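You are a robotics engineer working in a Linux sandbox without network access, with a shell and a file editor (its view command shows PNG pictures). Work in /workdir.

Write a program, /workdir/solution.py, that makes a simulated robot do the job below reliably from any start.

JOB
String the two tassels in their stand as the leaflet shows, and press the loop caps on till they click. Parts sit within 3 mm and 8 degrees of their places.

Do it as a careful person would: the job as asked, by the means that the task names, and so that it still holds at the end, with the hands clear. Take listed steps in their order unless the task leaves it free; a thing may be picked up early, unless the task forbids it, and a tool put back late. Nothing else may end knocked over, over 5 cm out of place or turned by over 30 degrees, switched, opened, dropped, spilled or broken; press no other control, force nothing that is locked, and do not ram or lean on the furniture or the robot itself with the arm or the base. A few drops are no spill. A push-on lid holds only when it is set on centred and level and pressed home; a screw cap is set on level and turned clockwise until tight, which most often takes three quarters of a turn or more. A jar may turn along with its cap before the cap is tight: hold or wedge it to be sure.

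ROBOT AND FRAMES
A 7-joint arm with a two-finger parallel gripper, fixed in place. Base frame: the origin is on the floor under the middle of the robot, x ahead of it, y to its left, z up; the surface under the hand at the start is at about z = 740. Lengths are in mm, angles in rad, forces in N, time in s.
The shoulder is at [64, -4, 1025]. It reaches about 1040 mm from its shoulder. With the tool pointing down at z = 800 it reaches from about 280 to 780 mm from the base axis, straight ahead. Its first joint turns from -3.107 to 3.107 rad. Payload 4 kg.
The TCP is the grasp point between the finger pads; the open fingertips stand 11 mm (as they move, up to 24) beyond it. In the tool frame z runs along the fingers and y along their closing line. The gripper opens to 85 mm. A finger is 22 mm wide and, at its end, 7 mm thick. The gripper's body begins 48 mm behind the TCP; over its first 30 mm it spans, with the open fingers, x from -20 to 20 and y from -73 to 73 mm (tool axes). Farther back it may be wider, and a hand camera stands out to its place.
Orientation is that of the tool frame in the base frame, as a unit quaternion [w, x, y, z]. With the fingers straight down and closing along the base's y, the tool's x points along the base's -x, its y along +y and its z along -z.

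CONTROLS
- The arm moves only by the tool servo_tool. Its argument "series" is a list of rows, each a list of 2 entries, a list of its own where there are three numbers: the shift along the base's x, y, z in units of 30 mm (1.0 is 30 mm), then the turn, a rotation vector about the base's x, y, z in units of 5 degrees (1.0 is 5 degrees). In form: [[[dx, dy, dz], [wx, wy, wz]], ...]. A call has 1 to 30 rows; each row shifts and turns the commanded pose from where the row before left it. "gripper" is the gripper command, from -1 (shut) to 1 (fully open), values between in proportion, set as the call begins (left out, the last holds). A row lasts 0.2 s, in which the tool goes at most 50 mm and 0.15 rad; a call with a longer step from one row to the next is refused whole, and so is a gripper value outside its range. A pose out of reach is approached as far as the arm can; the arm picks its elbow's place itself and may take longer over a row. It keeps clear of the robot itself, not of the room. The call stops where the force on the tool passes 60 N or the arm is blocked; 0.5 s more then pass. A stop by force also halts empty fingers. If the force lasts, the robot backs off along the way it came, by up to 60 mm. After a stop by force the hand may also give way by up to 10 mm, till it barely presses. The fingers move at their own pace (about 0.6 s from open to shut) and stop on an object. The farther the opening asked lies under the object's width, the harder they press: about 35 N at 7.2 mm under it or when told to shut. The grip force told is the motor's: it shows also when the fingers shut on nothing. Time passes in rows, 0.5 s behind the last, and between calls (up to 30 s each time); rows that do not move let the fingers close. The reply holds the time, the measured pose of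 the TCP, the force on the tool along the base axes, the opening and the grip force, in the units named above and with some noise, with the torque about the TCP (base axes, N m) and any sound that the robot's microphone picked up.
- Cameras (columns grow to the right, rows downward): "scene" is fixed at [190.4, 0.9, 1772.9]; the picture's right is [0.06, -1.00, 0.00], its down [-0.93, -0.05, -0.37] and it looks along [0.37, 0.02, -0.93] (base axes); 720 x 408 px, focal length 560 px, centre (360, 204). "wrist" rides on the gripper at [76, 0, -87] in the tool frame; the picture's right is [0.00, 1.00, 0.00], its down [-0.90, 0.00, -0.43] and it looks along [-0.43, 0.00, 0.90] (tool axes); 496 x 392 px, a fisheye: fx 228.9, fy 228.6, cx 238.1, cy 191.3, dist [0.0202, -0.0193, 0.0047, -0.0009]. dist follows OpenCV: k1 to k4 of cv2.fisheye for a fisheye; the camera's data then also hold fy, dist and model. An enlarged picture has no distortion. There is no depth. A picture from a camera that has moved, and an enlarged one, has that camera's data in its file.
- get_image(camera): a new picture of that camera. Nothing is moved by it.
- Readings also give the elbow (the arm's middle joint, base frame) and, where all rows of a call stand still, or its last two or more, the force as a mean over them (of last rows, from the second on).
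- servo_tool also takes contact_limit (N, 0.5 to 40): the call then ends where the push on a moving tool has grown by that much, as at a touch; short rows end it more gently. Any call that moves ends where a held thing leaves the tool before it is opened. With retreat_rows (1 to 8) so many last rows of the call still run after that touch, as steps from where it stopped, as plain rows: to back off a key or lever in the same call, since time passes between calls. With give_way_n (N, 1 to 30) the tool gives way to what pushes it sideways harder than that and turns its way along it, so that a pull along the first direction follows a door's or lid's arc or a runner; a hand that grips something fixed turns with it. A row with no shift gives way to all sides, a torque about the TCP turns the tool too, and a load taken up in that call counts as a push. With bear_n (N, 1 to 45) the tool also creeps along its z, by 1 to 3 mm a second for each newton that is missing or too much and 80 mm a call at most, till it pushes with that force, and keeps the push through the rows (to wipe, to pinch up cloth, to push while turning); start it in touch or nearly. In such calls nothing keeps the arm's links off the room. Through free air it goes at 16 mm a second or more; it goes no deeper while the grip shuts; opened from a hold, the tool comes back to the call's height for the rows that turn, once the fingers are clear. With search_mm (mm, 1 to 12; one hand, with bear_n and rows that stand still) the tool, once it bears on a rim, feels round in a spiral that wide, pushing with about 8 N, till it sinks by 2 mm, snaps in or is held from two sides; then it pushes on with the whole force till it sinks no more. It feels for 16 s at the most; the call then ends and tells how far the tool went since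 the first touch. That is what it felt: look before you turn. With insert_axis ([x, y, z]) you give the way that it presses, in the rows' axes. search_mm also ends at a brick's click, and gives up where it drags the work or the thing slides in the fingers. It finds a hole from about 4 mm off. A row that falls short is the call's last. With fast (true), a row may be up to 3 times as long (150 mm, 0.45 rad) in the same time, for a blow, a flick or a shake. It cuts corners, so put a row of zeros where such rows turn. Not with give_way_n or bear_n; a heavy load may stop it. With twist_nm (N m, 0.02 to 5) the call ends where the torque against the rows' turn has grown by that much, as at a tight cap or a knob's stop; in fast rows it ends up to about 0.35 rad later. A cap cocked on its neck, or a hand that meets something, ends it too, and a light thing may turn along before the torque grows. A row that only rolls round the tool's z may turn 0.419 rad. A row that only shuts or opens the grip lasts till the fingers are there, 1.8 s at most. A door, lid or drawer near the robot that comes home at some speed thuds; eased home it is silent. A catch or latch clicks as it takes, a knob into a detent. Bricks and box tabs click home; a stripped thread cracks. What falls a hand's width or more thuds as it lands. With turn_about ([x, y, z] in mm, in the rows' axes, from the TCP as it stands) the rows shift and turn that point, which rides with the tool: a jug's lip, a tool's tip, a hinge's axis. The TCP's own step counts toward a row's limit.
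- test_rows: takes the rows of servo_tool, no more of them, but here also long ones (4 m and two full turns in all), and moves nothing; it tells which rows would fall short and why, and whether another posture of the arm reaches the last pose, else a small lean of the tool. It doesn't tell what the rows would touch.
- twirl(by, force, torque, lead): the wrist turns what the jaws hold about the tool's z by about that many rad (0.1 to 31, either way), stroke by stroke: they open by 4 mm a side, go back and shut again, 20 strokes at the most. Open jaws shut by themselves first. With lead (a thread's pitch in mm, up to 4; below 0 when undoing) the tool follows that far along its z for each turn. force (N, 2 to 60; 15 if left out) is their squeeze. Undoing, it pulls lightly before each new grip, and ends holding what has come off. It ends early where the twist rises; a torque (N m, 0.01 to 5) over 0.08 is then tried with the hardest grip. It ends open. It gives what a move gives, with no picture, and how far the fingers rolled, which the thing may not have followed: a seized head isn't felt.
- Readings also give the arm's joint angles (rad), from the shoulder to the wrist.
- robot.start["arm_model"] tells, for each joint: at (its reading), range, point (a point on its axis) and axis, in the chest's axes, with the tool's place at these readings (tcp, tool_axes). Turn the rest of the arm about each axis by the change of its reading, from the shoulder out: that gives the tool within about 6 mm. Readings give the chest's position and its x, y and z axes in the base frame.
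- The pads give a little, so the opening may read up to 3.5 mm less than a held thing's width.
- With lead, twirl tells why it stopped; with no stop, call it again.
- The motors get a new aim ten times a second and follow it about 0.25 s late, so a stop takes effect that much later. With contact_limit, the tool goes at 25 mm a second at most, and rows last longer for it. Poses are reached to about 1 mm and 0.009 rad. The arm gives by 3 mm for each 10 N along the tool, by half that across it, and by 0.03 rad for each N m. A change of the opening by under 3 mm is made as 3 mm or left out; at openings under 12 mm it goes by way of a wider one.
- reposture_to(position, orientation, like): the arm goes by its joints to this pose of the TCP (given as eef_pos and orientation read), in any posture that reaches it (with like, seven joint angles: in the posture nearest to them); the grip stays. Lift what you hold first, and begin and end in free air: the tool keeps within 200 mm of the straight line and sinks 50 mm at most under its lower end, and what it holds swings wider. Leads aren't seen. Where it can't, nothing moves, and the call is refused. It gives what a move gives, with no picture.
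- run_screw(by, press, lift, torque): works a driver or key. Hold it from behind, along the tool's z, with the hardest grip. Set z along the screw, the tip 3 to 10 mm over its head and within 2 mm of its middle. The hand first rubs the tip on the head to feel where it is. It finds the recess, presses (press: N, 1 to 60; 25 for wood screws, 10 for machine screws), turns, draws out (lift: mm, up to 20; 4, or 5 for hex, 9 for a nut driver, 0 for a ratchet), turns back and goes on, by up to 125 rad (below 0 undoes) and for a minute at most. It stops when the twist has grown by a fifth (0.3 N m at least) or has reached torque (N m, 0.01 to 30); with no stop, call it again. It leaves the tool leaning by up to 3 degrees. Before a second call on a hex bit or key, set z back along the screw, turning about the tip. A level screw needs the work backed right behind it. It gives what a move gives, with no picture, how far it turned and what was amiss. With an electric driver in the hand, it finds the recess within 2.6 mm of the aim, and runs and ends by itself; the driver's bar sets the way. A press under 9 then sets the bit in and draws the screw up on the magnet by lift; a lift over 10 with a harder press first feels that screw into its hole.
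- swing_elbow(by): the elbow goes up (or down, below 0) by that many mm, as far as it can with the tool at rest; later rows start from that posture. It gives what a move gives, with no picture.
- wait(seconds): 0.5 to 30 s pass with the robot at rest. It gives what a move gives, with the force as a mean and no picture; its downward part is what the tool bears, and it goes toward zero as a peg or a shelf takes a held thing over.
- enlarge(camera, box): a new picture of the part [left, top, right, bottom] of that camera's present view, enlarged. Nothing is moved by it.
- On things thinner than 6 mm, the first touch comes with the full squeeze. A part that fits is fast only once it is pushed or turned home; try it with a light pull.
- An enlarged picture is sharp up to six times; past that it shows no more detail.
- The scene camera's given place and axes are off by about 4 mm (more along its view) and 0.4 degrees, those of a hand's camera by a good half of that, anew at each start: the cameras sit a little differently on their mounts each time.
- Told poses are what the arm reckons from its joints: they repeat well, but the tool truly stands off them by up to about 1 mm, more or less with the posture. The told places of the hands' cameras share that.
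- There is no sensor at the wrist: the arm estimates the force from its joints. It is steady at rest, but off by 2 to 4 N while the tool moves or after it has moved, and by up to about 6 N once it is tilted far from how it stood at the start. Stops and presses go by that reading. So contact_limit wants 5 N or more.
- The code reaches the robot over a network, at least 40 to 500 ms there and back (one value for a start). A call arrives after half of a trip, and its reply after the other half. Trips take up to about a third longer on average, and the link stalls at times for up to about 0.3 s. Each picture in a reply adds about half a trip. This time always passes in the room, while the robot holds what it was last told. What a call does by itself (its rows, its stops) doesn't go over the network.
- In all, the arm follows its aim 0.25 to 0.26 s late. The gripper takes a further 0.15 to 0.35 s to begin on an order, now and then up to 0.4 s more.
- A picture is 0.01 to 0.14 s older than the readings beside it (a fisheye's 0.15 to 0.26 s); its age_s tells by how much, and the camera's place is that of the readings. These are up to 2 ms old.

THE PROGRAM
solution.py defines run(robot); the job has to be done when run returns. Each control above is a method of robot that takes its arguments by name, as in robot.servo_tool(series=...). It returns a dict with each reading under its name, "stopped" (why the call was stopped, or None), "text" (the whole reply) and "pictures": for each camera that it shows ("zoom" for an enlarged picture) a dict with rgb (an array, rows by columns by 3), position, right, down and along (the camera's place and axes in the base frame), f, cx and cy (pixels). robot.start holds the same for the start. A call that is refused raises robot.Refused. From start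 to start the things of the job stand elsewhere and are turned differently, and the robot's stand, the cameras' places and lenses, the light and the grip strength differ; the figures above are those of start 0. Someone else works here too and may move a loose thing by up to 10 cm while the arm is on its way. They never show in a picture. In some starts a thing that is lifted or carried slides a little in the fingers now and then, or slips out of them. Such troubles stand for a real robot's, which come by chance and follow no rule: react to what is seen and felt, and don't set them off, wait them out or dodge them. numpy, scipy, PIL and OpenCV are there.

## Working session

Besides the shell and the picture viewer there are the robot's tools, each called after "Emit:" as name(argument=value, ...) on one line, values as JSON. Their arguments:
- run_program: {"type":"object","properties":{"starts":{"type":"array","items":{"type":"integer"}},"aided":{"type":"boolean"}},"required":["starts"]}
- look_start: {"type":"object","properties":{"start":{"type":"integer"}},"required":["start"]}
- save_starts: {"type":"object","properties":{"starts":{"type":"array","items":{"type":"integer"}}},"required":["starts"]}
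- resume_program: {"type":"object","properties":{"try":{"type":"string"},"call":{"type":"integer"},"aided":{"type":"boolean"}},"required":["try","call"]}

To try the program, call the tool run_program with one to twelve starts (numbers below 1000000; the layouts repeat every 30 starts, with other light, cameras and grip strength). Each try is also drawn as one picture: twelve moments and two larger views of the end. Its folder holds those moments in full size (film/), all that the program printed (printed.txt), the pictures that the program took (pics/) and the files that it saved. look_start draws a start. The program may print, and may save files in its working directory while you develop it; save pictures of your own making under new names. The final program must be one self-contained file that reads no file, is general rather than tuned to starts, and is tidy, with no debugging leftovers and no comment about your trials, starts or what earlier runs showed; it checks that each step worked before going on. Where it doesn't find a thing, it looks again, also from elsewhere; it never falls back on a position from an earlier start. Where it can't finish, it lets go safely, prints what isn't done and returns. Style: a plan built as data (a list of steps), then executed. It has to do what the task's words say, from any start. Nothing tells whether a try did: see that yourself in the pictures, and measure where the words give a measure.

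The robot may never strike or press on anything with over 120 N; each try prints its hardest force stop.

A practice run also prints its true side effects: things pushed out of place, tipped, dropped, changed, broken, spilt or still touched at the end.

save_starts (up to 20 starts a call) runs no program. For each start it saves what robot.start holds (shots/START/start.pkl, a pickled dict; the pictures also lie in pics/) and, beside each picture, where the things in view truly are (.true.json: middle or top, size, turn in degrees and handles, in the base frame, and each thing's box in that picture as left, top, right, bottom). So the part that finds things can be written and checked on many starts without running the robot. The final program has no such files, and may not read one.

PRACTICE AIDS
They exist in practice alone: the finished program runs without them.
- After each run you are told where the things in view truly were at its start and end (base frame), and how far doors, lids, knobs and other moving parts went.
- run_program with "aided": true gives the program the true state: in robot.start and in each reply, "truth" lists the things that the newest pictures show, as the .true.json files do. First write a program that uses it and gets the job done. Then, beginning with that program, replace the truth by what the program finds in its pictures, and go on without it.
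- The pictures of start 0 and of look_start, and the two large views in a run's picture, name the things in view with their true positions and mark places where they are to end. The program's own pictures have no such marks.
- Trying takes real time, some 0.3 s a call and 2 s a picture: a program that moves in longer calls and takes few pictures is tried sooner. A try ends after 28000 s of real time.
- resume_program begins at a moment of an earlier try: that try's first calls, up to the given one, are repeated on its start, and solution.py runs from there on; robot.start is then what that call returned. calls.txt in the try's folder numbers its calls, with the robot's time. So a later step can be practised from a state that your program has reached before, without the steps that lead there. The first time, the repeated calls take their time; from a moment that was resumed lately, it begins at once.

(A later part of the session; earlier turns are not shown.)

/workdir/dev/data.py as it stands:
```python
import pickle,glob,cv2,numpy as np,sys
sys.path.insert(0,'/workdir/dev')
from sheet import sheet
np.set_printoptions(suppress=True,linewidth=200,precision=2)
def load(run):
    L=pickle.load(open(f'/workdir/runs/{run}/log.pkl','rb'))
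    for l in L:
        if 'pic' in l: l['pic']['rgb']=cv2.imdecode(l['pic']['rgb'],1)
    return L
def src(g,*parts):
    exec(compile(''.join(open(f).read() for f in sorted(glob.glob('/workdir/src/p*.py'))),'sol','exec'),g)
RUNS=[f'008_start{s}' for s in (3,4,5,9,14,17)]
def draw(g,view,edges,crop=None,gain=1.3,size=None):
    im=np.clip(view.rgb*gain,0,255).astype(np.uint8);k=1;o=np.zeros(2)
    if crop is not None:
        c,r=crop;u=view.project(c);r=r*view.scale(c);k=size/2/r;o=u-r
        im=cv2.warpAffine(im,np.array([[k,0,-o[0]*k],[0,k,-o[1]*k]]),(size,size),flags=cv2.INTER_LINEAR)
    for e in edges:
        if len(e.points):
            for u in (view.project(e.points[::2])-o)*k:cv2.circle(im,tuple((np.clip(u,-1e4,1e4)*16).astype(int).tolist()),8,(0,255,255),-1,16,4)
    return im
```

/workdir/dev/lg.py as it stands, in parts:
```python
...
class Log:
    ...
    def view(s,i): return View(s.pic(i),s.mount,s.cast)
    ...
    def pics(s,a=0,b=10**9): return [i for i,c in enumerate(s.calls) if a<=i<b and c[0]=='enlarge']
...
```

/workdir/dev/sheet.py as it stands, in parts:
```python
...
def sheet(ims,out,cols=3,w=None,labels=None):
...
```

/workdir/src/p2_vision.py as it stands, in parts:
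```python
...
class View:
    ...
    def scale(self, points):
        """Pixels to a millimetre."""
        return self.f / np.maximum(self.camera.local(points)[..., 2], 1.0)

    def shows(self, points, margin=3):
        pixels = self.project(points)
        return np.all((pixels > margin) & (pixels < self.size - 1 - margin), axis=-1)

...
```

View /workdir/a.png

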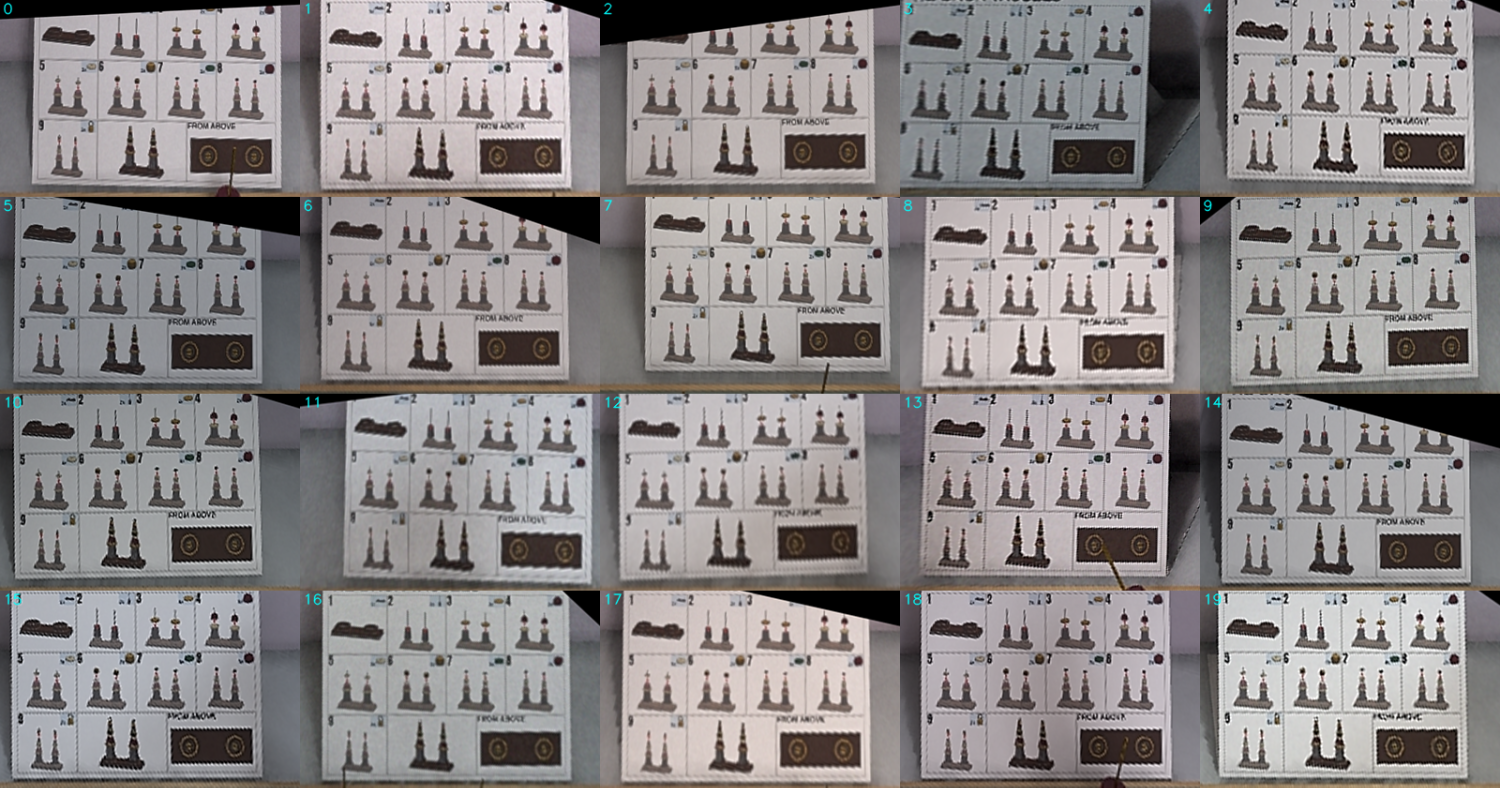

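Emit:
run_program(starts=[6,7,8,10,11,12,13,14,15,16,17,18], aided=true)

```text
start 6: the program ran to its end; ended at 1563 s after 1067 calls; force stops 0; side effects: none; picture: runs/012_start6/film.png
truly, at the start (base frame, mm): tassel skirt middle [652.0, 288.0, 841.0], turned 51.0 degrees; ruff middle [380.0, -294.0, 746.0], turned -76.0 degrees; bell mould middle [572.0, 196.0, 763.0], turned 3.0 degrees; collar middle [654.0, 31.0, 753.0], turned 26.0 degrees; ball mould middle [693.0, -157.0, 762.0], turned -157.0 degrees; disc bead middle [455.0, 75.0, 753.0], turned 156.0 degrees; small bead middle [622.0, 207.0, 757.0], turned 13.0 degrees; tassel skirt middle [707.0, -452.0, 841.0], turned 36.0 degrees; ruff middle [501.0, -470.0, 755.0], turned -45.0 degrees; bell mould middle [551.0, -345.0, 763.0], turned 51.0 degrees; collar middle [679.0, -327.0, 753.0], turned -156.0 degrees; ball mould middle [621.0, -270.0, 762.0], turned -30.0 degrees; disc bead middle [584.0, -492.0, 753.0], turned -118.0 degrees; small bead middle [418.0, -356.0, 748.0], turned 86.0 degrees; loop cap middle [584.0, 56.0, 757.0], turned -4.0 degrees; loop cap middle [715.0, -213.0, 757.0], turned -122.0 degrees
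truly, at the end (base frame, mm): tassel skirt middle [525.0, -50.0, 861.0], turned 71.0 degrees; ruff middle [525.0, -50.0, 847.0], turned -76.0 degrees; bell mould middle [525.0, -50.0, 868.0], turned -41.0 degrees; collar middle [525.0, -51.0, 887.0], turned 15.0 degrees; ball mould middle [525.0, -51.0, 905.0], turned -150.0 degrees; disc bead middle [525.0, -50.0, 923.0], turned 88.0 degrees; small bead middle [525.0, -51.0, 936.0], turned -17.0 degrees; tassel skirt middle [524.0, -180.0, 861.0], turned 102.0 degrees; ruff middle [524.0, -181.0, 847.0], turned -15.0 degrees; bell mould middle [524.0, -180.0, 868.0], turned 62.0 degrees; collar middle [523.0, -180.0, 887.0], turned -87.0 degrees; ball mould middle [524.0, -180.0, 905.0], turned -104.0 degrees; disc bead middle [524.0, -181.0, 923.0], turned -98.0 degrees; small bead middle [523.0, -180.0, 936.0], turned 106.0 degrees; loop cap middle [524.0, -180.0, 961.0], turned 90.0 degrees; loop cap middle [525.0, -51.0, 961.0], turned -90.0 degrees
set the left loop cap on: the loop cap is not clear in the fingers
set the left loop cap on: the loop cap is not clear in the fingers
set the left loop cap on: the loop cap is not clear in the fingers
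set the left loop cap on: the loop cap has turned in the fingers
set the left loop cap on: the loop cap is not seen in its place
Both tassels are strung, and both caps have clicked.

start 7: the program ran to its end; ended at 1182 s after 1028 calls; force stops 0; side effects: none; picture: runs/012_start7/film.png
truly, at the start (base frame, mm): tassel skirt middle [530.0, -482.0, 841.0], turned 88.0 degrees; ruff middle [594.0, -344.0, 755.0], turned 136.0 degrees; bell mould middle [606.0, -438.0, 763.0], turned -84.0 degrees; collar middle [703.0, -218.0, 753.0], turned 86.0 degrees; ball mould middle [458.0, -288.0, 762.0], turned -154.0 degrees; disc bead middle [616.0, -255.0, 753.0], turned 2.0 degrees; small bead middle [651.0, -166.0, 757.0], turned -106.0 degrees; tassel skirt middle [405.0, -653.0, 841.0], turned 79.0 degrees; ruff middle [295.0, -805.0, 755.0], turned -69.0 degrees; bell mould middle [121.0, -510.0, 755.0], turned 57.0 degrees; collar middle [138.0, -428.0, 744.0], turned 98.0 degrees; ball mould middle [204.0, -834.0, 762.0], turned 164.0 degrees; disc bead middle [158.0, -559.0, 753.0], turned 110.0 degrees; small bead middle [349.0, -745.0, 757.0], turned 84.0 degrees; loop cap middle [587.0, -223.0, 757.0], turned 45.0 degrees; loop cap middle [494.0, -569.0, 757.0], turned 14.0 degrees
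truly, at the end (base frame, mm): tassel skirt middle [406.0, -406.0, 861.0], turned 42.0 degrees; ruff middle [405.0, -406.0, 847.0], turned 121.0 degrees; bell mould middle [406.0, -405.0, 868.0], turned -37.0 degrees; collar middle [312.0, -498.0, 887.0], turned 44.0 degrees; ball mould middle [406.0, -406.0, 905.0], turned -167.0 degrees; disc bead middle [406.0, -406.0, 923.0], turned -23.0 degrees; small bead middle [312.0, -498.0, 936.0], turned -152.0 degrees; tassel skirt middle [312.0, -498.0, 861.0], turned 118.0 degrees; ruff middle [311.0, -499.0, 847.0], turned -54.0 degrees; bell mould middle [312.0, -498.0, 868.0], turned 81.0 degrees; collar middle [405.0, -406.0, 887.0], turned 162.0 degrees; ball mould middle [312.0, -499.0, 905.0], turned -93.0 degrees; disc bead middle [312.0, -498.0, 923.0], turned 124.0 degrees; small bead middle [407.0, -406.0, 936.0], turned 97.0 degrees; loop cap middle [312.0, -498.0, 961.0], turned 45.0 degrees; loop cap middle [406.0, -406.0, 961.0], turned -135.0 degrees
set the right loop cap on: the loop cap has left the fingers
set the right loop cap on: the loop cap has turned in the fingers
set the right loop cap on: a move was cut short (None)
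Both tassels are strung, and both caps have clicked.

start 8: the program ran to its end; ended at 1119 s after 930 calls; force stops 0; side effects: none; picture: runs/012_start8/film.png
truly, at the start (base frame, mm): tassel skirt middle [572.0, 392.0, 841.0], turned -95.0 degrees; ruff middle [516.0, 189.0, 755.0], turned -78.0 degrees; bell mould middle [662.0, 81.0, 763.0], turned 30.0 degrees; collar middle [664.0, 205.0, 753.0], turned -68.0 degrees; ball mould middle [318.0, 135.0, 753.0], turned -72.0 degrees; disc bead middle [505.0, 312.0, 753.0], turned 5.0 degrees; small bead middle [669.0, 411.0, 757.0], turned 161.0 degrees; tassel skirt middle [456.0, -251.0, 841.0], turned -115.0 degrees; ruff middle [584.0, -208.0, 755.0], turned -141.0 degrees; bell mould middle [389.0, -275.0, 755.0], turned -29.0 degrees; collar middle [575.0, -343.0, 753.0], turned -173.0 degrees; ball mould middle [686.0, -92.0, 762.0], turned 76.0 degrees; disc bead middle [655.0, -397.0, 753.0], turned 169.0 degrees; small bead middle [564.0, -411.0, 757.0], turned -2.0 degrees; loop cap middle [578.0, 129.0, 757.0], turned 77.0 degrees; loop cap middle [507.0, -361.0, 757.0], turned 18.0 degrees
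truly, at the end (base frame, mm): tassel skirt middle [525.0, -80.0, 861.0], turned -94.0 degrees; ruff middle [525.0, 48.0, 847.0], turned -98.0 degrees; bell mould middle [524.0, 49.0, 868.0], turned 116.0 degrees; collar middle [524.0, 48.0, 887.0], turned -67.0 degrees; ball mould middle [525.0, -81.0, 905.0], turned 166.0 degrees; disc bead middle [525.0, 49.0, 923.0], turned -28.0 degrees; small bead middle [523.0, 49.0, 936.0], turned 130.0 degrees; tassel skirt middle [524.0, 49.0, 861.0], turned 12.0 degrees; ruff middle [524.0, -80.0, 847.0], turned -130.0 degrees; bell mould middle [525.0, -80.0, 868.0], turned -45.0 degrees; collar middle [525.0, -80.0, 887.0], turned -160.0 degrees; ball mould middle [524.0, 49.0, 905.0], turned 94.0 degrees; disc bead middle [524.0, -80.0, 923.0], turned -80.0 degrees; small bead middle [526.0, -80.0, 936.0], turned 16.0 degrees; loop cap middle [524.0, 49.0, 961.0], turned 90.0 degrees; loop cap middle [525.0, -80.0, 961.0], turned 90.0 degrees
Both tassels are strung, and both caps have clicked.

start 10: the program ran to its end; ended at 1617 s after 1027 calls; force stops 0; side effects: none; picture: runs/012_start10/film.png
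truly, at the start (base frame, mm): tassel skirt middle [696.0, 296.0, 841.0], turned -165.0 degrees; ruff middle [627.0, 126.0, 755.0], turned 13.0 degrees; bell mould middle [433.0, 179.0, 759.0], turned -49.0 degrees; collar middle [691.0, 55.0, 753.0], turned -38.0 degrees; ball mould middle [501.0, 190.0, 762.0], turned 52.0 degrees; disc bead middle [301.0, -16.0, 744.0], turned 165.0 degrees; small bead middle [716.0, 4.0, 757.0], turned 55.0 degrees; tassel skirt middle [613.0, -462.0, 841.0], turned 87.0 degrees; ruff middle [705.0, -148.0, 755.0], turned -46.0 degrees; bell mould middle [298.0, -322.0, 755.0], turned 41.0 degrees; collar middle [415.0, -260.0, 744.0], turned -85.0 degrees; ball mould middle [535.0, -249.0, 762.0], turned -172.0 degrees; disc bead middle [722.0, -413.0, 753.0], turned 4.0 degrees; small bead middle [467.0, -296.0, 757.0], turned -59.0 degrees; loop cap middle [669.0, 222.0, 757.0], turned -91.0 degrees; loop cap middle [498.0, -366.0, 757.0], turned -133.0 degrees
truly, at the end (base frame, mm): tassel skirt middle [524.0, -52.0, 861.0], turned -141.0 degrees; ruff middle [524.0, -51.0, 847.0], turned -27.0 degrees; bell mould middle [523.0, -181.0, 868.0], turned -164.0 degrees; collar middle [524.0, -51.0, 887.0], turned -58.0 degrees; ball mould middle [523.0, -181.0, 905.0], turned 13.0 degrees; disc bead middle [524.0, -51.0, 923.0], turned 70.0 degrees; small bead middle [523.0, -51.0, 936.0], turned 56.0 degrees; tassel skirt middle [523.0, -181.0, 861.0], turned 155.0 degrees; ruff middle [524.0, -181.0, 847.0], turned 22.0 degrees; bell mould middle [524.0, -52.0, 868.0], turned 162.0 degrees; collar middle [524.0, -181.0, 887.0], turned -115.0 degrees; ball mould middle [523.0, -51.0, 905.0], turned 84.0 degrees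; disc bead middle [523.0, -181.0, 923.0], turned 12.0 degrees; small bead middle [523.0, -181.0, 936.0], turned -47.0 degrees; loop cap middle [524.0, -51.0, 961.0], turned 90.0 degrees; loop cap middle [523.0, -181.0, 961.0], turned 90.0 degrees
stand a skirt in the right socket: the tassel skirt has turned in the fingers
stand a skirt in the right socket: the tassel skirt has turned in the fingers
string the left bell mould: a move was cut short (stopped in row 25: the held thing left the tool; the commanded pose is now the measured one)
Both tassels are strung, and both caps have clicked.

start 11: the program ran to its end; ended at 1125 s after 970 calls; force stops 0; side effects: none; picture: runs/012_start11/film.png
truly, at the start (base frame, mm): tassel skirt middle [526.0, 161.0, 841.0], turned -14.0 degrees; ruff middle [711.0, -85.0, 755.0], turned 83.0 degrees; bell mould middle [459.0, 175.0, 763.0], turned 102.0 degrees; collar middle [622.0, 76.0, 753.0], turned -90.0 degrees; ball mould middle [700.0, 61.0, 762.0], turned -138.0 degrees; disc bead middle [675.0, 154.0, 753.0], turned 118.0 degrees; small bead middle [728.0, 112.0, 757.0], turned 72.0 degrees; tassel skirt middle [603.0, -535.0, 841.0], turned 141.0 degrees; ruff middle [698.0, -501.0, 755.0], turned -102.0 degrees; bell mould middle [380.0, -252.0, 755.0], turned -19.0 degrees; collar middle [477.0, -263.0, 753.0], turned -174.0 degrees; ball mould middle [576.0, -443.0, 762.0], turned 179.0 degrees; disc bead middle [592.0, -379.0, 753.0], turned 86.0 degrees; small bead middle [688.0, -245.0, 757.0], turned -103.0 degrees; loop cap middle [426.0, 124.0, 748.0], turned 89.0 degrees; loop cap middle [408.0, -318.0, 748.0], turned 108.0 degrees
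truly, at the end (base frame, mm): tassel skirt middle [525.0, -50.0, 861.0], turned -31.0 degrees; ruff middle [525.0, -50.0, 847.0], turned 163.0 degrees; bell mould middle [524.0, -49.0, 868.0], turned 32.0 degrees; collar middle [524.0, -49.0, 887.0], turned -125.0 degrees; ball mould middle [525.0, -50.0, 905.0], turned -149.0 degrees; disc bead middle [525.0, -50.0, 923.0], turned 99.0 degrees; small bead middle [523.0, -180.0, 936.0], turned 42.0 degrees; tassel skirt middle [523.0, -180.0, 861.0], turned -152.0 degrees; ruff middle [523.0, -180.0, 847.0], turned -83.0 degrees; bell mould middle [524.0, -180.0, 868.0], turned 49.0 degrees; collar middle [524.0, -180.0, 887.0], turned 118.0 degrees; ball mould middle [523.0, -179.0, 905.0], turned -164.0 degrees; disc bead middle [523.0, -180.0, 923.0], turned 95.0 degrees; small bead middle [524.0, -50.0, 936.0], turned -71.0 degrees; loop cap middle [525.0, -50.0, 961.0], turned -90.0 degrees; loop cap middle [523.0, -180.0, 961.0], turned 90.0 degrees
Both tassels are strung, and both caps have clicked.

start 12: the program ran to its end; ended at 1812 s after 1539 calls; force stops 0; side effects: none; picture: runs/012_start12/film.png
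truly, at the start (base frame, mm): tassel skirt middle [568.0, 376.0, 841.0], turned -10.0 degrees; ruff middle [469.0, 520.0, 754.0], turned 178.0 degrees; bell mould middle [373.0, 206.0, 755.0], turned 25.0 degrees; collar middle [407.0, 365.0, 744.0], turned 60.0 degrees; ball mould middle [666.0, 224.0, 762.0], turned -30.0 degrees; disc bead middle [710.0, 111.0, 753.0], turned -109.0 degrees; small bead middle [564.0, 478.0, 757.0], turned 91.0 degrees; tassel skirt middle [668.0, 47.0, 841.0], turned -70.0 degrees; ruff middle [340.0, -150.0, 746.0], turned 112.0 degrees; bell mould middle [734.0, -210.0, 763.0], turned -129.0 degrees; collar middle [460.0, -334.0, 753.0], turned 95.0 degrees; ball mould middle [509.0, -109.0, 762.0], turned 126.0 degrees; disc bead middle [704.0, -276.0, 753.0], turned 60.0 degrees; small bead middle [575.0, -154.0, 757.0], turned -134.0 degrees; loop cap middle [656.0, 352.0, 757.0], turned -178.0 degrees; loop cap middle [629.0, -193.0, 757.0], turned -19.0 degrees
truly, at the end (base frame, mm): tassel skirt middle [523.0, 19.0, 861.0], turned 30.0 degrees; ruff middle [523.0, 19.0, 847.0], turned 69.0 degrees; bell mould middle [524.0, 149.0, 868.0], turned -53.0 degrees; ball mould middle [524.0, 149.0, 905.0], turned -12.0 degrees; small bead middle [524.0, 19.0, 936.0], turned 50.0 degrees; tassel skirt middle [524.0, 149.0, 861.0], turned -14.0 degrees; ruff middle [523.0, 150.0, 847.0], turned 93.0 degrees; bell mould middle [523.0, 19.0, 868.0], turned -135.0 degrees; collar middle [524.0, 149.0, 887.0], turned 161.0 degrees; ball mould middle [524.0, 19.0, 905.0], turned 138.0 degrees; loop cap middle [776.0, -85.0, 749.0], turned -168.0 degrees; loop cap middle [524.0, 149.0, 961.0], turned 90.0 degrees
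string the left ruff: the arm finds no way to a pose
string the left collar: a move was cut short (stopped in row 12: the held thing left the tool; the commanded pose is now the measured one)
string the left disc bead: a move was cut short (stopped in row 5: the held thing left the tool; the commanded pose is now the measured one)
set the left loop cap on: the loop cap has left the fingers
set the right loop cap on: a move was cut short (stopped in row 16: the held thing left the tool; the commanded pose is now the measured one)
set the right loop cap on: no loop cap is in sight
set the right loop cap on: no loop cap is in sight
set the right loop cap on: no loop cap is in sight
set the right loop cap on: no loop cap is in sight
set the right loop cap on: no loop cap is in sight
set the right loop cap on: no loop cap is in sight
set the right loop cap on: no loop cap is in sight
Not done: set the right loop cap on; press the right loop cap on

start 13: the program ran to its end; ended at 1892 s after 1493 calls; force stops 0; side effects: none; picture: runs/012_start13/film.png
truly, at the start (base frame, mm): tassel skirt middle [645.0, 496.0, 841.0], turned -48.0 degrees; ruff middle [664.0, 46.0, 755.0], turned -12.0 degrees; bell mould middle [678.0, 301.0, 763.0], turned -44.0 degrees; collar middle [491.0, 412.0, 753.0], turned 11.0 degrees; ball mould middle [678.0, 229.0, 762.0], turned -136.0 degrees; disc bead middle [491.0, 514.0, 753.0], turned -52.0 degrees; small bead middle [607.0, 272.0, 757.0], turned -76.0 degrees; tassel skirt middle [709.0, -148.0, 841.0], turned -41.0 degrees; ruff middle [619.0, -222.0, 755.0], turned -134.0 degrees; bell mould middle [542.0, -198.0, 763.0], turned -106.0 degrees; collar middle [374.0, -160.0, 744.0], turned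 123.0 degrees; ball mould middle [481.0, -91.0, 762.0], turned -45.0 degrees; disc bead middle [619.0, -52.0, 753.0], turned 37.0 degrees; small bead middle [697.0, -234.0, 757.0], turned 3.0 degrees; loop cap middle [405.0, 326.0, 748.0], turned -78.0 degrees; loop cap middle [723.0, 7.0, 757.0], turned -157.0 degrees
truly, at the end (base frame, mm): tassel skirt middle [524.0, 20.0, 861.0], turned -31.0 degrees; ruff middle [523.0, 150.0, 847.0], turned 17.0 degrees; bell mould middle [523.0, 150.0, 868.0], turned -50.0 degrees; collar middle [523.0, 150.0, 887.0], turned -22.0 degrees; ball mould middle [523.0, 151.0, 905.0], turned 145.0 degrees; disc bead middle [524.0, 20.0, 923.0], turned -12.0 degrees; small bead middle [523.0, 149.0, 936.0], turned -91.0 degrees; tassel skirt middle [523.0, 150.0, 861.0], turned -61.0 degrees; ruff middle [524.0, 19.0, 847.0], turned -132.0 degrees; bell mould middle [525.0, 20.0, 868.0], turned -104.0 degrees; collar middle [525.0, 20.0, 887.0], turned 76.0 degrees; ball mould middle [525.0, 20.0, 905.0], turned -48.0 degrees; disc bead middle [523.0, 149.0, 923.0], turned -44.0 degrees; small bead middle [524.0, 20.0, 936.0], turned 23.0 degrees; loop cap middle [444.0, 411.0, 752.0], turned 88.0 degrees; loop cap middle [523.0, 150.0, 961.0], turned 90.0 degrees
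string the left bell mould: the bell mould is no longer where it was
set the left loop cap on: a move was cut short (stopped in row 30: the held thing left the tool; the commanded pose is now the measured one)
set the right loop cap on: no loop cap is in sight
set the right loop cap on: no loop cap is in sight
set the right loop cap on: no loop cap is in sight
set the right loop cap on: no loop cap is in sight
set the right loop cap on: no loop cap is in sight
set the right loop cap on: no loop cap is in sight
set the right loop cap on: no loop cap is in sight
set the right loop cap on: no loop cap is in sight
Not done: set the right loop cap on; press the right loop cap on

start 14: the program ran to its end; ended at 1149 s after 976 calls; force stops 0; side effects: none; picture: runs/012_start14/film.png
truly, at the start (base frame, mm): tassel skirt middle [692.0, -595.0, 841.0], turned 94.0 degrees; ruff middle [489.0, -498.0, 755.0], turned 174.0 degrees; bell mould middle [555.0, -656.0, 763.0], turned -67.0 degrees; collar middle [575.0, -479.0, 753.0], turned -162.0 degrees; ball mould middle [653.0, -661.0, 762.0], turned -2.0 degrees; disc bead middle [444.0, -584.0, 753.0], turned -46.0 degrees; small bead middle [411.0, -535.0, 757.0], turned 75.0 degrees; tassel skirt middle [148.0, -319.0, 832.0], turned -25.0 degrees; ruff middle [-127.0, -559.0, 755.0], turned 70.0 degrees; bell mould middle [59.0, -615.0, 763.0], turned 79.0 degrees; collar middle [-55.0, -296.0, 744.0], turned -73.0 degrees; ball mould middle [-66.0, -667.0, 762.0], turned 50.0 degrees; disc bead middle [253.0, -614.0, 753.0], turned 46.0 degrees; small bead middle [93.0, -254.0, 748.0], turned 149.0 degrees; loop cap middle [418.0, -376.0, 748.0], turned -76.0 degrees; loop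 cap middle [320.0, -645.0, 757.0], turned -177.0 degrees
truly, at the end (base frame, mm): tassel skirt middle [218.0, -474.0, 861.0], turned 117.0 degrees; ruff middle [347.0, -474.0, 847.0], turned 174.0 degrees; bell mould middle [348.0, -474.0, 868.0], turned -84.0 degrees; collar middle [348.0, -475.0, 887.0], turned 178.0 degrees; ball mould middle [348.0, -474.0, 905.0], turned -14.0 degrees; disc bead middle [348.0, -475.0, 923.0], turned 22.0 degrees; small bead middle [348.0, -474.0, 936.0], turned 64.0 degrees; tassel skirt middle [348.0, -474.0, 861.0], turned -40.0 degrees; ruff middle [218.0, -474.0, 847.0], turned 111.0 degrees; bell mould middle [219.0, -475.0, 868.0], turned 102.0 degrees; collar middle [219.0, -475.0, 887.0], turned 37.0 degrees; ball mould middle [218.0, -474.0, 905.0], turned 77.0 degrees; disc bead middle [218.0, -475.0, 923.0], turned -35.0 degrees; small bead middle [217.0, -474.0, 936.0], turned 70.0 degrees; loop cap middle [348.0, -474.0, 961.0], turned 0.0 degrees; loop cap middle [218.0, -474.0, 961.0], turned 0.0 degrees
string the left bell mould: the bell mould is no longer where it was
Both tassels are strung, and both caps have clicked.

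start 15: the program ran to its end; ended at 1221 s after 971 calls; force stops 0; side effects: none; picture: runs/012_start15/film.png
truly, at the start (base frame, mm): tassel skirt middle [567.0, 401.0, 841.0], turned -70.0 degrees; ruff middle [427.0, 579.0, 746.0], turned -72.0 degrees; bell mould middle [491.0, 473.0, 763.0], turned 71.0 degrees; collar middle [638.0, 485.0, 753.0], turned 108.0 degrees; ball mould middle [650.0, 334.0, 762.0], turned -98.0 degrees; disc bead middle [578.0, 311.0, 753.0], turned 26.0 degrees; small bead middle [732.0, 343.0, 757.0], turned -9.0 degrees; tassel skirt middle [695.0, -242.0, 841.0], turned -125.0 degrees; ruff middle [687.0, 101.0, 755.0], turned -143.0 degrees; bell mould middle [722.0, -148.0, 763.0], turned 76.0 degrees; collar middle [472.0, -286.0, 753.0], turned -112.0 degrees; ball mould middle [673.0, -26.0, 762.0], turned 115.0 degrees; disc bead middle [473.0, -145.0, 753.0], turned 82.0 degrees; small bead middle [725.0, -69.0, 757.0], turned 100.0 degrees; loop cap middle [637.0, 420.0, 757.0], turned -93.0 degrees; loop cap middle [454.0, -77.0, 757.0], turned -81.0 degrees
truly, at the end (base frame, mm): tassel skirt middle [524.0, 199.0, 861.0], turned -35.0 degrees; ruff middle [524.0, 69.0, 847.0], turned -68.0 degrees; bell mould middle [524.0, 199.0, 868.0], turned 44.0 degrees; collar middle [524.0, 199.0, 887.0], turned 89.0 degrees; ball mould middle [523.0, 199.0, 905.0], turned -107.0 degrees; disc bead middle [524.0, 199.0, 923.0], turned 56.0 degrees; small bead middle [523.0, 199.0, 936.0], turned -10.0 degrees; tassel skirt middle [524.0, 68.0, 861.0], turned 36.0 degrees; ruff middle [524.0, 199.0, 847.0], turned -162.0 degrees; bell mould middle [524.0, 69.0, 868.0], turned 158.0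 degrees; collar middle [524.0, 69.0, 887.0], turned 2.0 degrees; ball mould middle [524.0, 68.0, 905.0], turned -153.0 degrees; disc bead middle [524.0, 68.0, 923.0], turned -123.0 degrees; small bead middle [524.0, 68.0, 936.0], turned -156.0 degrees; loop cap middle [524.0, 199.0, 961.0], turned 90.0 degrees; loop cap middle [524.0, 68.0, 961.0], turned -90.0 degrees
press the right loop cap on: the cap is not seen sitting as the leaflet shows
Both tassels are strung, and both caps have clicked.

start 16: the program ran to its end; ended at 1359 s after 947 calls; force stops 0; side effects: none; picture: runs/012_start16/film.png
truly, at the start (base frame, mm): tassel skirt middle [751.0, 242.0, 841.0], turned 122.0 degrees; ruff middle [533.0, 320.0, 755.0], turned 105.0 degrees; bell mould middle [490.0, 500.0, 761.0], turned -44.0 degrees; collar middle [681.0, 232.0, 753.0], turned -31.0 degrees; ball mould middle [727.0, 348.0, 762.0], turned -117.0 degrees; disc bead middle [606.0, 438.0, 753.0], turned 107.0 degrees; small bead middle [417.0, 316.0, 748.0], turned -18.0 degrees; tassel skirt middle [739.0, 47.0, 841.0], turned -77.0 degrees; ruff middle [440.0, 241.0, 746.0], turned -26.0 degrees; bell mould middle [734.0, -106.0, 763.0], turned -99.0 degrees; collar middle [554.0, -166.0, 753.0], turned -49.0 degrees; ball mould middle [668.0, -68.0, 762.0], turned 151.0 degrees; disc bead middle [369.0, -184.0, 744.0], turned -80.0 degrees; small bead middle [608.0, -82.0, 757.0], turned 127.0 degrees; loop cap middle [702.0, 401.0, 757.0], turned -161.0 degrees; loop cap middle [678.0, -304.0, 757.0], turned 113.0 degrees
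truly, at the end (base frame, mm): tassel skirt middle [574.0, 19.0, 861.0], turned -172.0 degrees; ruff middle [574.0, 19.0, 847.0], turned 76.0 degrees; bell mould middle [575.0, 19.0, 868.0], turned -37.0 degrees; collar middle [575.0, 148.0, 887.0], turned 39.0 degrees; ball mould middle [574.0, 19.0, 905.0], turned 165.0 degrees; disc bead middle [574.0, 148.0, 923.0], turned 91.0 degrees; small bead middle [574.0, 20.0, 936.0], turned -58.0 degrees; tassel skirt middle [575.0, 149.0, 861.0], turned -107.0 degrees; ruff middle [575.0, 148.0, 847.0], turned 6.0 degrees; bell mould middle [575.0, 149.0, 868.0], turned -78.0 degrees; collar middle [574.0, 20.0, 887.0], turned -31.0 degrees; ball mould middle [574.0, 148.0, 905.0], turned 88.0 degrees; disc bead middle [575.0, 18.0, 923.0], turned 3.0 degrees; small bead middle [574.0, 148.0, 936.0], turned 94.0 degrees; loop cap middle [575.0, 149.0, 961.0], turned 90.0 degrees; loop cap middle [574.0, 19.0, 961.0], turned 90.0 degrees
Both tassels are strung, and both caps have clicked.

start 17: the program ran to its end; ended at 1171 s after 926 calls; force stops 0; side effects: none; picture: runs/012_start17/film.png
truly, at the start (base frame, mm): tassel skirt middle [689.0, 253.0, 841.0], turned 89.0 degrees; ruff middle [541.0, 195.0, 755.0], turned 31.0 degrees; bell mould middle [420.0, 60.0, 755.0], turned 134.0 degrees; collar middle [743.0, -45.0, 753.0], turned 4.0 degrees; ball mould middle [675.0, 181.0, 762.0], turned 61.0 degrees; disc bead middle [737.0, 27.0, 753.0], turned -130.0 degrees; small bead middle [698.0, 132.0, 757.0], turned -12.0 degrees; tassel skirt middle [748.0, -281.0, 841.0], turned 113.0 degrees; ruff middle [683.0, -561.0, 755.0], turned -74.0 degrees; bell mould middle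 [422.0, -470.0, 755.0], turned -130.0 degrees; collar middle [727.0, -495.0, 753.0], turned -162.0 degrees; ball mould middle [658.0, -408.0, 762.0], turned -25.0 degrees; disc bead middle [730.0, -186.0, 753.0], turned -14.0 degrees; small bead middle [637.0, -496.0, 757.0], turned 88.0 degrees; loop cap middle [496.0, -56.0, 757.0], turned -111.0 degrees; loop cap middle [487.0, -320.0, 749.0], turned 123.0 degrees
truly, at the end (base frame, mm): tassel skirt middle [575.0, -230.0, 861.0], turned 85.0 degrees; ruff middle [573.0, -100.0, 847.0], turned -1.0 degrees; bell mould middle [573.0, -101.0, 868.0], turned 49.0 degrees; collar middle [573.0, -101.0, 887.0], turned -10.0 degrees; ball mould middle [574.0, -101.0, 905.0], turned 53.0 degrees; disc bead middle [574.0, -230.0, 923.0], turned -166.0 degrees; small bead middle [574.0, -101.0, 936.0], turned -32.0 degrees; tassel skirt middle [574.0, -101.0, 861.0], turned 167.0 degrees; ruff middle [574.0, -230.0, 847.0], turned -54.0 degrees; bell mould middle [574.0, -230.0, 868.0], turned -99.0 degrees; collar middle [574.0, -229.0, 887.0], turned -152.0 degrees; ball mould middle [574.0, -230.0, 905.0], turned -15.0 degrees; disc bead middle [574.0, -101.0, 923.0], turned -14.0 degrees; small bead middle [575.0, -230.0, 936.0], turned 109.0 degrees; loop cap middle [574.0, -100.0, 961.0], turned 90.0 degrees; loop cap middle [575.0, -229.0, 961.0], turned 90.0 degrees
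Both tassels are strung, and both caps have clicked.

start 18: the program ran to its end; ended at 1246 s after 1001 calls; force stops 0; side effects: none; picture: runs/012_start18/film.png
truly, at the start (base frame, mm): tassel skirt middle [634.0, 507.0, 841.0], turned -15.0 degrees; ruff middle [317.0, 288.0, 746.0], turned 30.0 degrees; bell mould middle [722.0, 358.0, 763.0], turned -163.0 degrees; collar middle [461.0, 237.0, 753.0], turned -100.0 degrees; ball mould middle [592.0, -61.0, 762.0], turned -51.0 degrees; disc bead middle [704.0, 474.0, 753.0], turned -3.0 degrees; small bead middle [716.0, 208.0, 757.0], turned -95.0 degrees; tassel skirt middle [715.0, -14.0, 841.0], turned -7.0 degrees; ruff middle [638.0, -127.0, 755.0], turned -20.0 degrees; bell mould middle [721.0, -196.0, 763.0], turned 105.0 degrees; collar middle [645.0, -258.0, 753.0], turned 146.0 degrees; ball mould middle [662.0, 221.0, 762.0], turned 85.0 degrees; disc bead middle [422.0, -115.0, 744.0], turned 34.0 degrees; small bead middle [666.0, -68.0, 757.0], turned -64.0 degrees; loop cap middle [477.0, 492.0, 757.0], turned -148.0 degrees; loop cap middle [714.0, 139.0, 757.0], turned -7.0 degrees
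truly, at the end (base frame, mm): tassel skirt middle [524.0, 18.0, 861.0], turned -4.0 degrees; ruff middle [523.0, 148.0, 847.0], turned -58.0 degrees; bell mould middle [523.0, 148.0, 868.0], turned -171.0 degrees; collar middle [524.0, 148.0, 887.0], turned -55.0 degrees; ball mould middle [523.0, 18.0, 905.0], turned -133.0 degrees; disc bead middle [524.0, 19.0, 923.0], turned -33.0 degrees; small bead middle [524.0, 148.0, 936.0], turned -23.0 degrees; tassel skirt middle [523.0, 148.0, 861.0], turned 61.0 degrees; ruff middle [524.0, 18.0, 847.0], turned -20.0 degrees; bell mould middle [523.0, 18.0, 868.0], turned 109.0 degrees; collar middle [524.0, 19.0, 887.0], turned -163.0 degrees; ball mould middle [523.0, 149.0, 905.0], turned 102.0 degrees; disc bead middle [523.0, 148.0, 923.0], turned 16.0 degrees; small bead middle [523.0, 18.0, 936.0], turned -56.0 degrees; loop cap middle [524.0, 19.0, 961.0], turned 90.0 degrees; loop cap middle [523.0, 149.0, 961.0], turned 90.0 degrees
stand a skirt in the left socket: the tassel skirt caught on its way in
string the right bell mould: the bell mould is no longer where it was
Both tassels are strung, and both caps have clicked.
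```

```bash
cd /workdir; t(){ sed -n "/STEP $2/,\$p" runs/$1/trace.txt | grep -v -E 'FAIL line_up (the|no)' | head -$3 | cut -c1-190; }; t 012_start13 'set the left' 9; echo ...; t 012_start13 'set the right' 6; echo; t 012_start12 'set the left' 14;echo ...; t 012_start12 'set the right' 10
```

```text
770 STEP set the left loop cap on t 1003.7 2
779   measure [-194.9  247.6   -0.8] tilt 90 err [0.6 1.8 0.2] tilt 90 yaw -78.0 m 0.98
779   grasp phi 68.0 spot [ 1.   0.  -3.5] hand [-167.6  -22.     0. ] t 0.2 m 0.0
792   pick open 16.8 shift [ 1.  -1.3  0. ] m 0.85
792   low_way n 75 z [819, 825, 826, 827, 828, 828, 828, 828, 828, 828, 828, 828, 828, 828, 828] t 0.1 m 0.0
795   stopped servo_tool stopped in row 30: the held thing left the tool; the commanded pose is now the measured one [476.3, 391.3, 829.1] [-1.9, 0.4, -0.4]
795   FAIL line_up a move was cut short (stopped in row 30: the held thing left the tool; the commanded pose is now the measured one) [0.85, 0.98, 0.85]
803   reposture [ 0.4  0.2  0.   1.6  0.   1.2 -0.1]
809   inspect NONE [ 1.7 -5.1  3.1] tilt 0.1 twist 25.1 err [-196.2  138.1  208.2] tilt 90 yaw -157.0 m 0.36
...
895 STEP set the right loop cap on t 1171.7 0
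917   measure None m 0.48
971   inspect NONE [ 0.6 -4.4 -0.1] tilt 1.0 twist -4.8 err [   2.4 -134.1    1. ] tilt 0 yaw 90.0 m 0.29
980   measure None m 0.47
1046   inspect NONE [ 0.5 -4.3 -0.1] tilt 1.0 twist 11.6 err [   2.3 -134.     1. ] tilt 0 yaw 90.0 m 0.27
1055   measure None m 0.48

914 STEP set the left loop cap on t 1101.7 2
923   measure [ 49.4 260.    8.1] tilt 90 err [-1.4 -0.6  0.1] tilt 90 yaw -178.0 m 0.89
923   grasp phi 80.0 spot [-0. -0. -5.] hand [ 91.8 -10.    0. ] t 0.1 m 0.0
935   FAIL pick the loop cap has left the fingers [0.93]
946   inspect NONE [-1.2  4.  -0.1] tilt 0.5 twist 17.1 err [-142.2 -145.7  205. ] tilt 90 yaw -174.0 m 0.23
955   measure [  24.6 -268.3    8.2] tilt 90 err [-2.1  1.8  0.2] tilt 90 yaw -19.0 m 0.89
955   grasp phi 74.0 spot [-0. -0. -4.] hand [-109.1  -16.     0. ] t 0.2 m 0.0
967   pick open 16.8 shift [1.6 0.2 0. ] m 0.87
967   low_way n 40 z [823, 825, 844, 907, 970, 970, 979, 1006] t 0.1 m 0.0
978   look_at_held slid [-0.1  1.1 -0.2] turned [-1.1  0.6  0.8] err [-1.  -0.  -0.6] tilt 2 yaw 7.0 m 0.66
978   locate_stem [  0.2  65.  203.6] m 1.0
985   line_up [-0.3  0.3  9.9] hand [-31.6  73.3  -0.2] j [ 1.7  1.   1.1  2.1  1.   0.5 -2.4] F [-2.4, 0.6, 1.4] m 1.0
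986   lower [ 0.3 -0.3  0.3] F [-2.1, -0.5, 1.2] m 0.0
997   inspect ok [ 0.8 -0.3 -0.7] tilt 0.4 twist -79.8 err [-1.1  0.1 -0.6] tilt 0 yaw 7.0 m 0.64
...
1037 STEP set the right loop cap on t 1245.2 0
1055   measure [ 55.6 222.2   8.1] tilt 90 err [-1.3  0.   0.1] tilt 90 yaw -174.0 m 0.86
1055   grasp phi 68.0 spot [ 1.  -0.  -3.5] hand [-83.6 -22.    0. ] t 0.2 m 0.0
1070   pick open 16.8 shift [1.2 1.  0. ] m 0.9
1070   low_way n 76 z [823, 825, 826, 872, 872, 872, 872, 872, 872, 872, 872, 872, 872, 872, 944, 971] t 0.1 m 0.0
1073   stopped servo_tool stopped in row 16: the held thing left the tool; the commanded pose is now the measured one [656.6, -168.5, 873.0] [-0.6, -1.6, 1.1]
1073   FAIL line_up a move was cut short (stopped in row 16: the held thing left the tool; the commanded pose is now the measured one) [0.86, 0.83, 0.9]
1084   inspect NONE [0.5 5.5 3.5] tilt 0.5 twist -1.4 err [  -1.5 -124.     4.6] tilt 0 yaw 90.0 m 0.34
1150   inspect NONE [-1.1 -0.3 11.1] tilt 0.2 twist -5.0 err [  -3.  -129.9   12.2] tilt 0 yaw 90.0 m 0.07
1216   inspect NONE [0.6 5.7 2.9] tilt 0.5 twist 6.9 err [  -1.3 -123.8    4. ] tilt 0 yaw 90.0 m 0.33
```

```bash
cd /workdir/dev; cat >> lg.py <<'E'
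def crops(L,pt,idx,r=40,size=220):
    ims=[];lab=[]
    for i in idx:
        v=L.view(i)
        if v.shows(np.array(pt,float),10): ims.append(draw(0,v,[],(np.array(pt,float),r),size=size));lab.append(f'{i} {v.scale(np.array(pt,float)):.1f}')
    return ims,lab
E
python -c "
from lg import *
L=Log('012_start13');a,b=crops(L,(444,411,752),L.pics(900,1120))
L=Log('012_start12');c,d=crops(L,(776,-85,749),L.pics(1040,1150))
sheet(a[:6]+c[:6],'/workdir/a.png',6,1320,b[:6]+d[:6])
"
```

```text
(no output)
```

View /workdir/a.png

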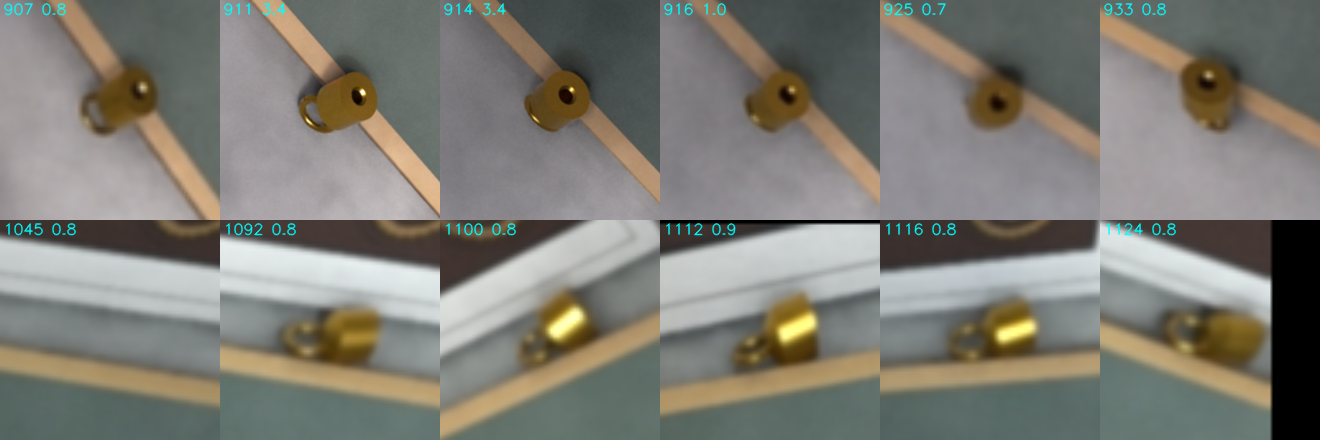

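```bash
cd /workdir; t(){ sed -n "/STEP $2/,\$p" runs/$1/trace.txt | grep -v -E 'FAIL line_up (no|a move)|low_way|locate_st' | head -$3 | cut -c1-175; }; t 012_start6 'set the left' 22 | grep -v 'line_up the loop cap is not'; echo; t 012_start7 'set the right' 22; echo; t 012_start10 'stand a skirt in the right' 16; echo; t 012_start18 'stand a skirt in the left' 14; echo;  t 012_start15 'press the right' 12
```

```text
755 STEP set the left loop cap on t 1118.3 2
764   measure [-22.6 181.1   8.2] tilt 90 err [ 0.5 -1.   0.2] tilt 90 yaw -4.0 m 0.86
764   grasp phi 92.0 spot [-0.  -0.  -6.5] hand [-93.4   2.    0. ] t 0.1 m 0.0
780   pick open 16.8 shift [-0.5  0.6  0. ] m 0.92
791   FAIL look_at_held the loop cap is not clear in the fingers [0.37, 0.48]
803   FAIL look_at_held the loop cap is not clear in the fingers [0.38, 0.47]
815   FAIL look_at_held the loop cap is not clear in the fingers [0.39, 0.48]
827   look_at_held slid [ 8.2  1.3 -4.2] turned [ 84.   69.1 -97.3] err [-7.1  6.2  0.7] tilt 1 yaw 25.0 m 0.61
827   FAIL line_up the loop cap has turned in the fingers [0.61, 1.0, 0.36, 0.36, 1.0, 1.0, 1.0, 1.0]
840   look_at_held slid [-0.1 -0.3  0.8] turned [-1.4 -2.6  1.1] err [ 3.  -0.4  7.4] tilt 105 yaw 94.0 m 0.61
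845   line_up [-0.  -0.2 10. ] hand [  1.3 -11.4  -3.7] j [ 0.1  0.6  0.4  1.3 -0.1  1.4  0.2] F [2.5, -0.1, 1.5] m 0.99
846   lower [-0.1 -0.2  0.5] F [1.2, -0.2, 1.4] m 0.0
847   SOUND heard: thud
857   inspect NONE [0.2 5.1 2.5] tilt 0.3 twist -11.1 err [145.5  57.5 216.6] tilt 92 yaw -160.0 m 0.29
866   inspect NONE [0.3 5.2 3.7] tilt 0.4 twist -12.9 err [145.6  57.6 217.8] tilt 92 yaw -160.0 m 0.3
875   measure [114.5 -99.3   8.1] tilt 90 err [ 0.7 -1.3  0.1] tilt 90 yaw -122.0 m 0.99
875   grasp phi 74.0 spot [-0. -0. -4.] hand [148. -16.   0.] t 0.2 m 0.0
887   pick open 16.8 shift [ 0.4 -0.   0. ] m 0.83
899   look_at_held slid [ 0.8  0.3 -1.4] turned [-0.5 -0.3  0.3] err [-0.2 -0.1  0.2] tilt 1 yaw -22.0 m 0.74

871 STEP set the right loop cap on t 990.4 1
880   measure [-92.2 324.3   8.1] tilt 90 err [ 0.5 -0.7  0.1] tilt 90 yaw 45.0 m 0.99
880   grasp phi 80.0 spot [-0.  0. -5.] hand [-44.9 -10.    0. ] t 0.1 m 0.0
892   FAIL pick the loop cap has left the fingers [0.87]
892   FAIL line_up the loop cap has left the fingers [0.99, 0.99, 0.87]
903   inspect NONE [4.2 3.1 4.2] tilt 0.7 twist -14.7 err [-88.4 -89.4   5.3] tilt 0 yaw -135.0 m 0.37
921   measure [-74.4 334.8   8.2] tilt 90 err [-1.1 -0.3  1.2] tilt 108 yaw 59.0 m 0.95
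921   grasp phi 86.0 spot [-0.  0. -6.] hand [-38.8  -4.    0. ] t 0.1 m 0.0
933   pick open 16.8 shift [ 1.1 -0.3  0. ] m 0.66
944   look_at_held slid [ 0.4 -0.3 -1.5] turned [  2.2 -11.9   0.9] err [-1.   0.6  1.6] tilt 18 yaw 47.0 m 0.84
944   FAIL line_up the loop cap has turned in the fingers [0.84, 1.0, 1.0, 0.19, 1.0, 1.0, 0.34, 1.0]
961   look_at_held slid [-0.2  0.2 -0.1] turned [ 1.  -1.7  0.1] err [-1.5  0.5  0.5] tilt 6 yaw 44.0 m 0.87
964   line_up [0.1 0.2 9.7] hand [-19.5  99.5  -0.6] j [-2.5  1.8 -1.4  2.  -0.8  0.3  2.7] F [0.3, -0.8, -0.1] m 0.99
965   lower [0.1 0.3 0.2] F [1.2, 0.2, -0.3] m 0.0
973   reposture [-1.   0.3 -0.   1.3  0.   1.3 -0.1]
979   inspect ok [-0.9  0.2  0.6] tilt 0.8 twist -0.6 err [ 0.3 -0.4  0.7] tilt 0 yaw 45.0 m 0.71
979 STEP press the right loop cap on t 1134.0 0
986   inspect ok [-0.8  0.3  0.9] tilt 0.9 twist -2.4 err [ 0.4 -0.4  1. ] tilt 0 yaw 45.0 m 0.75
1000   take_loop open 4.0 at [ 312.2 -498.4  991.6] shift [-0.6 -0.3  0.1] m 0.79
1016   SOUND heard: snap
1017   press_till_click [(991.1, 20.1), (991.1, 21.8), (991.0, 24.5), (990.8, 25.6), (989.8, 26.4), (990.0, 0.1)] m 0.0
1027   inspect ok [-0.9  0.2 -0.6] tilt 1.0 twist -2.4 err [ 0.4 -0.5  0.5] tilt 0 yaw 45.0 m 0.75

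94 STEP stand a skirt in the right socket t 151.4 15
103   measure [   6.5 -344.7   35. ] tilt 0 err [-0.1  0.8 -0. ] tilt 0 yaw 87.0 m 0.96
103   grasp phi 56.0 spot [ 0. -0. -8.] hand [-39.8  56.   -0. ] t 0.2 m 0.0
115   pick open 40.0 shift [ 0.3 -0.8  0. ] m 0.96
125   look_at_held slid [  5.7  -4.7 -16. ] turned [-49.8   2.3  55.9] err [-9.4 -8.2 36.8] tilt 2 yaw 150.0 m 0.53
125   locate_socket [  0.2 -65.5  38.3] m 0.9
125   FAIL line_up the tassel skirt has turned in the fingers [0.96, 0.96, 0.96, 0.53, 0.52, 0.9]
137   look_at_held slid [-29.3   4.9  27. ] turned [-14.1 -11.3  -4. ] err [ 1.3  0.1 -0.8] tilt 16 yaw 164.0 m 0.92
137   locate_socket [  0.4 -65.5  38.1] m 0.95
137   FAIL line_up the tassel skirt has turned in the fingers [0.41, 0.92, 0.95]
149   look_at_held slid [-2. -0. -1.] turned [0.1 2.8 0.1] err [ 0.5 -0.   0.6] tilt 3 yaw 153.0 m 0.83
149   locate_socket [  0.2 -65.5  38.3] m 0.81
156   line_up [ 0.5  0.6 21.3] hand [25.3 51.7 -0.2] j [-1.6  1.1 -1.2  2.1  0.9  0.2  0.5] F [-0.7, -0.4, -1.0] m 0.83
157   lower [0.7 0.5 7.9] F [-1.0, -0.8, 0.1] m 0.0
158   lower [0.7 0.8 2.8] F [0.7, -1.4, 3.7] m 0.0
166   reposture [-0.3  0.2 -0.   1.5  0.   1.2 -0.1]

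40 STEP stand a skirt in the left socket t 43.7 16
49   measure [108.2 -96.5  35. ] tilt 0 err [-0.5 -0.7 -0. ] tilt 0 yaw -7.0 m 0.96
49   grasp phi 56.0 spot [ 0.  0. -8.] hand [-1.3 56.   0. ] t 0.2 m 0.0
65   pick open 44.1 shift [ 0.3  0.5 -0. ] m 0.96
75   look_at_held slid [ 1.  -0.6  0.6] turned [-0.  -0.2 -0.1] err [0.1 0.2 0.3] tilt 0 yaw 61.0 m 0.95
75   locate_socket [ 0.4 65.2 38.2] m 0.71
82   line_up [ 0.4 -0.7 21.6] hand [66.8 56.2 -0. ] j [-1.   1.3 -1.2  2.1  0.8  0.2  0.7] F [2.3, -1.7, -0.7] m 0.96
83   stopped servo_tool stopped in row 6: the force on the tool changed by as much as was asked; the commanded pose now lies on the ro [518.9, 136.5, 843.5] [-0.2, -1.0, 1.1]
83   lower [-0.1  0.  14.3] F [-0.2, -1.0, 1.1] m 0.0
95   look_at_held slid [ 0.  -0.2 -0.2] turned [ 0. -0.  0.] err [0.7 0.8 0.3] tilt 0 yaw 61.0 m 0.95
95   locate_socket [ 0.3 65.  38.4] m 0.66
98   line_up [ 0.1 -0.1 21.4] hand [66.8 56.2 -0.1] j [-1.   1.3 -1.2  2.1  0.9  0.2  0.7] F [0.9, -0.8, 1.9] m 0.95
99   lower [-0.1  0.3  7.6] F [0.0, -0.8, 1.3] m 0.0
100   lower [-0.1  0.3  0.9] F [0.9, 0.2, 2.9] m 0.0

901 STEP press the right loop cap on t 1138.3 0
908   inspect ok [-1.1 -0.3  0.5] tilt 0.2 twist -88.0 err [ 0.2 -0.7  0.6] tilt 0 yaw 98.0 m 0.69
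922   take_loop open 16.8 at [522.9  69.4 990.3] shift [0.4 0.2 0. ] m 0.8
929   SOUND heard: snap
930   press_till_click [(990.1, 4.4), (989.8, 5.9), (989.8, 7.5), (989.6, 11.0), (988.6, 11.3), (991.0, -2.4)] m 0.0
940   inspect ok [-1.5 -0.2 -0.2] tilt 0.7 twist -82.4 err [-0.3  0.3  0.9] tilt 0 yaw -173.0 m 0.66
949   inspect ok [-1.6 -0.1 -0.1] tilt 0.2 twist -82.3 err [-0.3  0.4  1. ] tilt 0 yaw -173.0 m 0.74
959   take_loop open 4.0 at [523.7  69.3 989.9] shift [0.9 0.2 0. ] m 0.83
960   press_till_click [(990.0, -1.4), (989.9, -1.4), (989.9, -0.5), (989.9, -1.1), (989.9, -1.1)] m 0.0
970   inspect ok [-0.7 -1.1 -0.5] tilt 0.7 twist -1.0 err [-0.4  0.4  0.6] tilt 0 yaw -90.0 m 0.78
970 STEP take the hand clear t 1218.7 0
```

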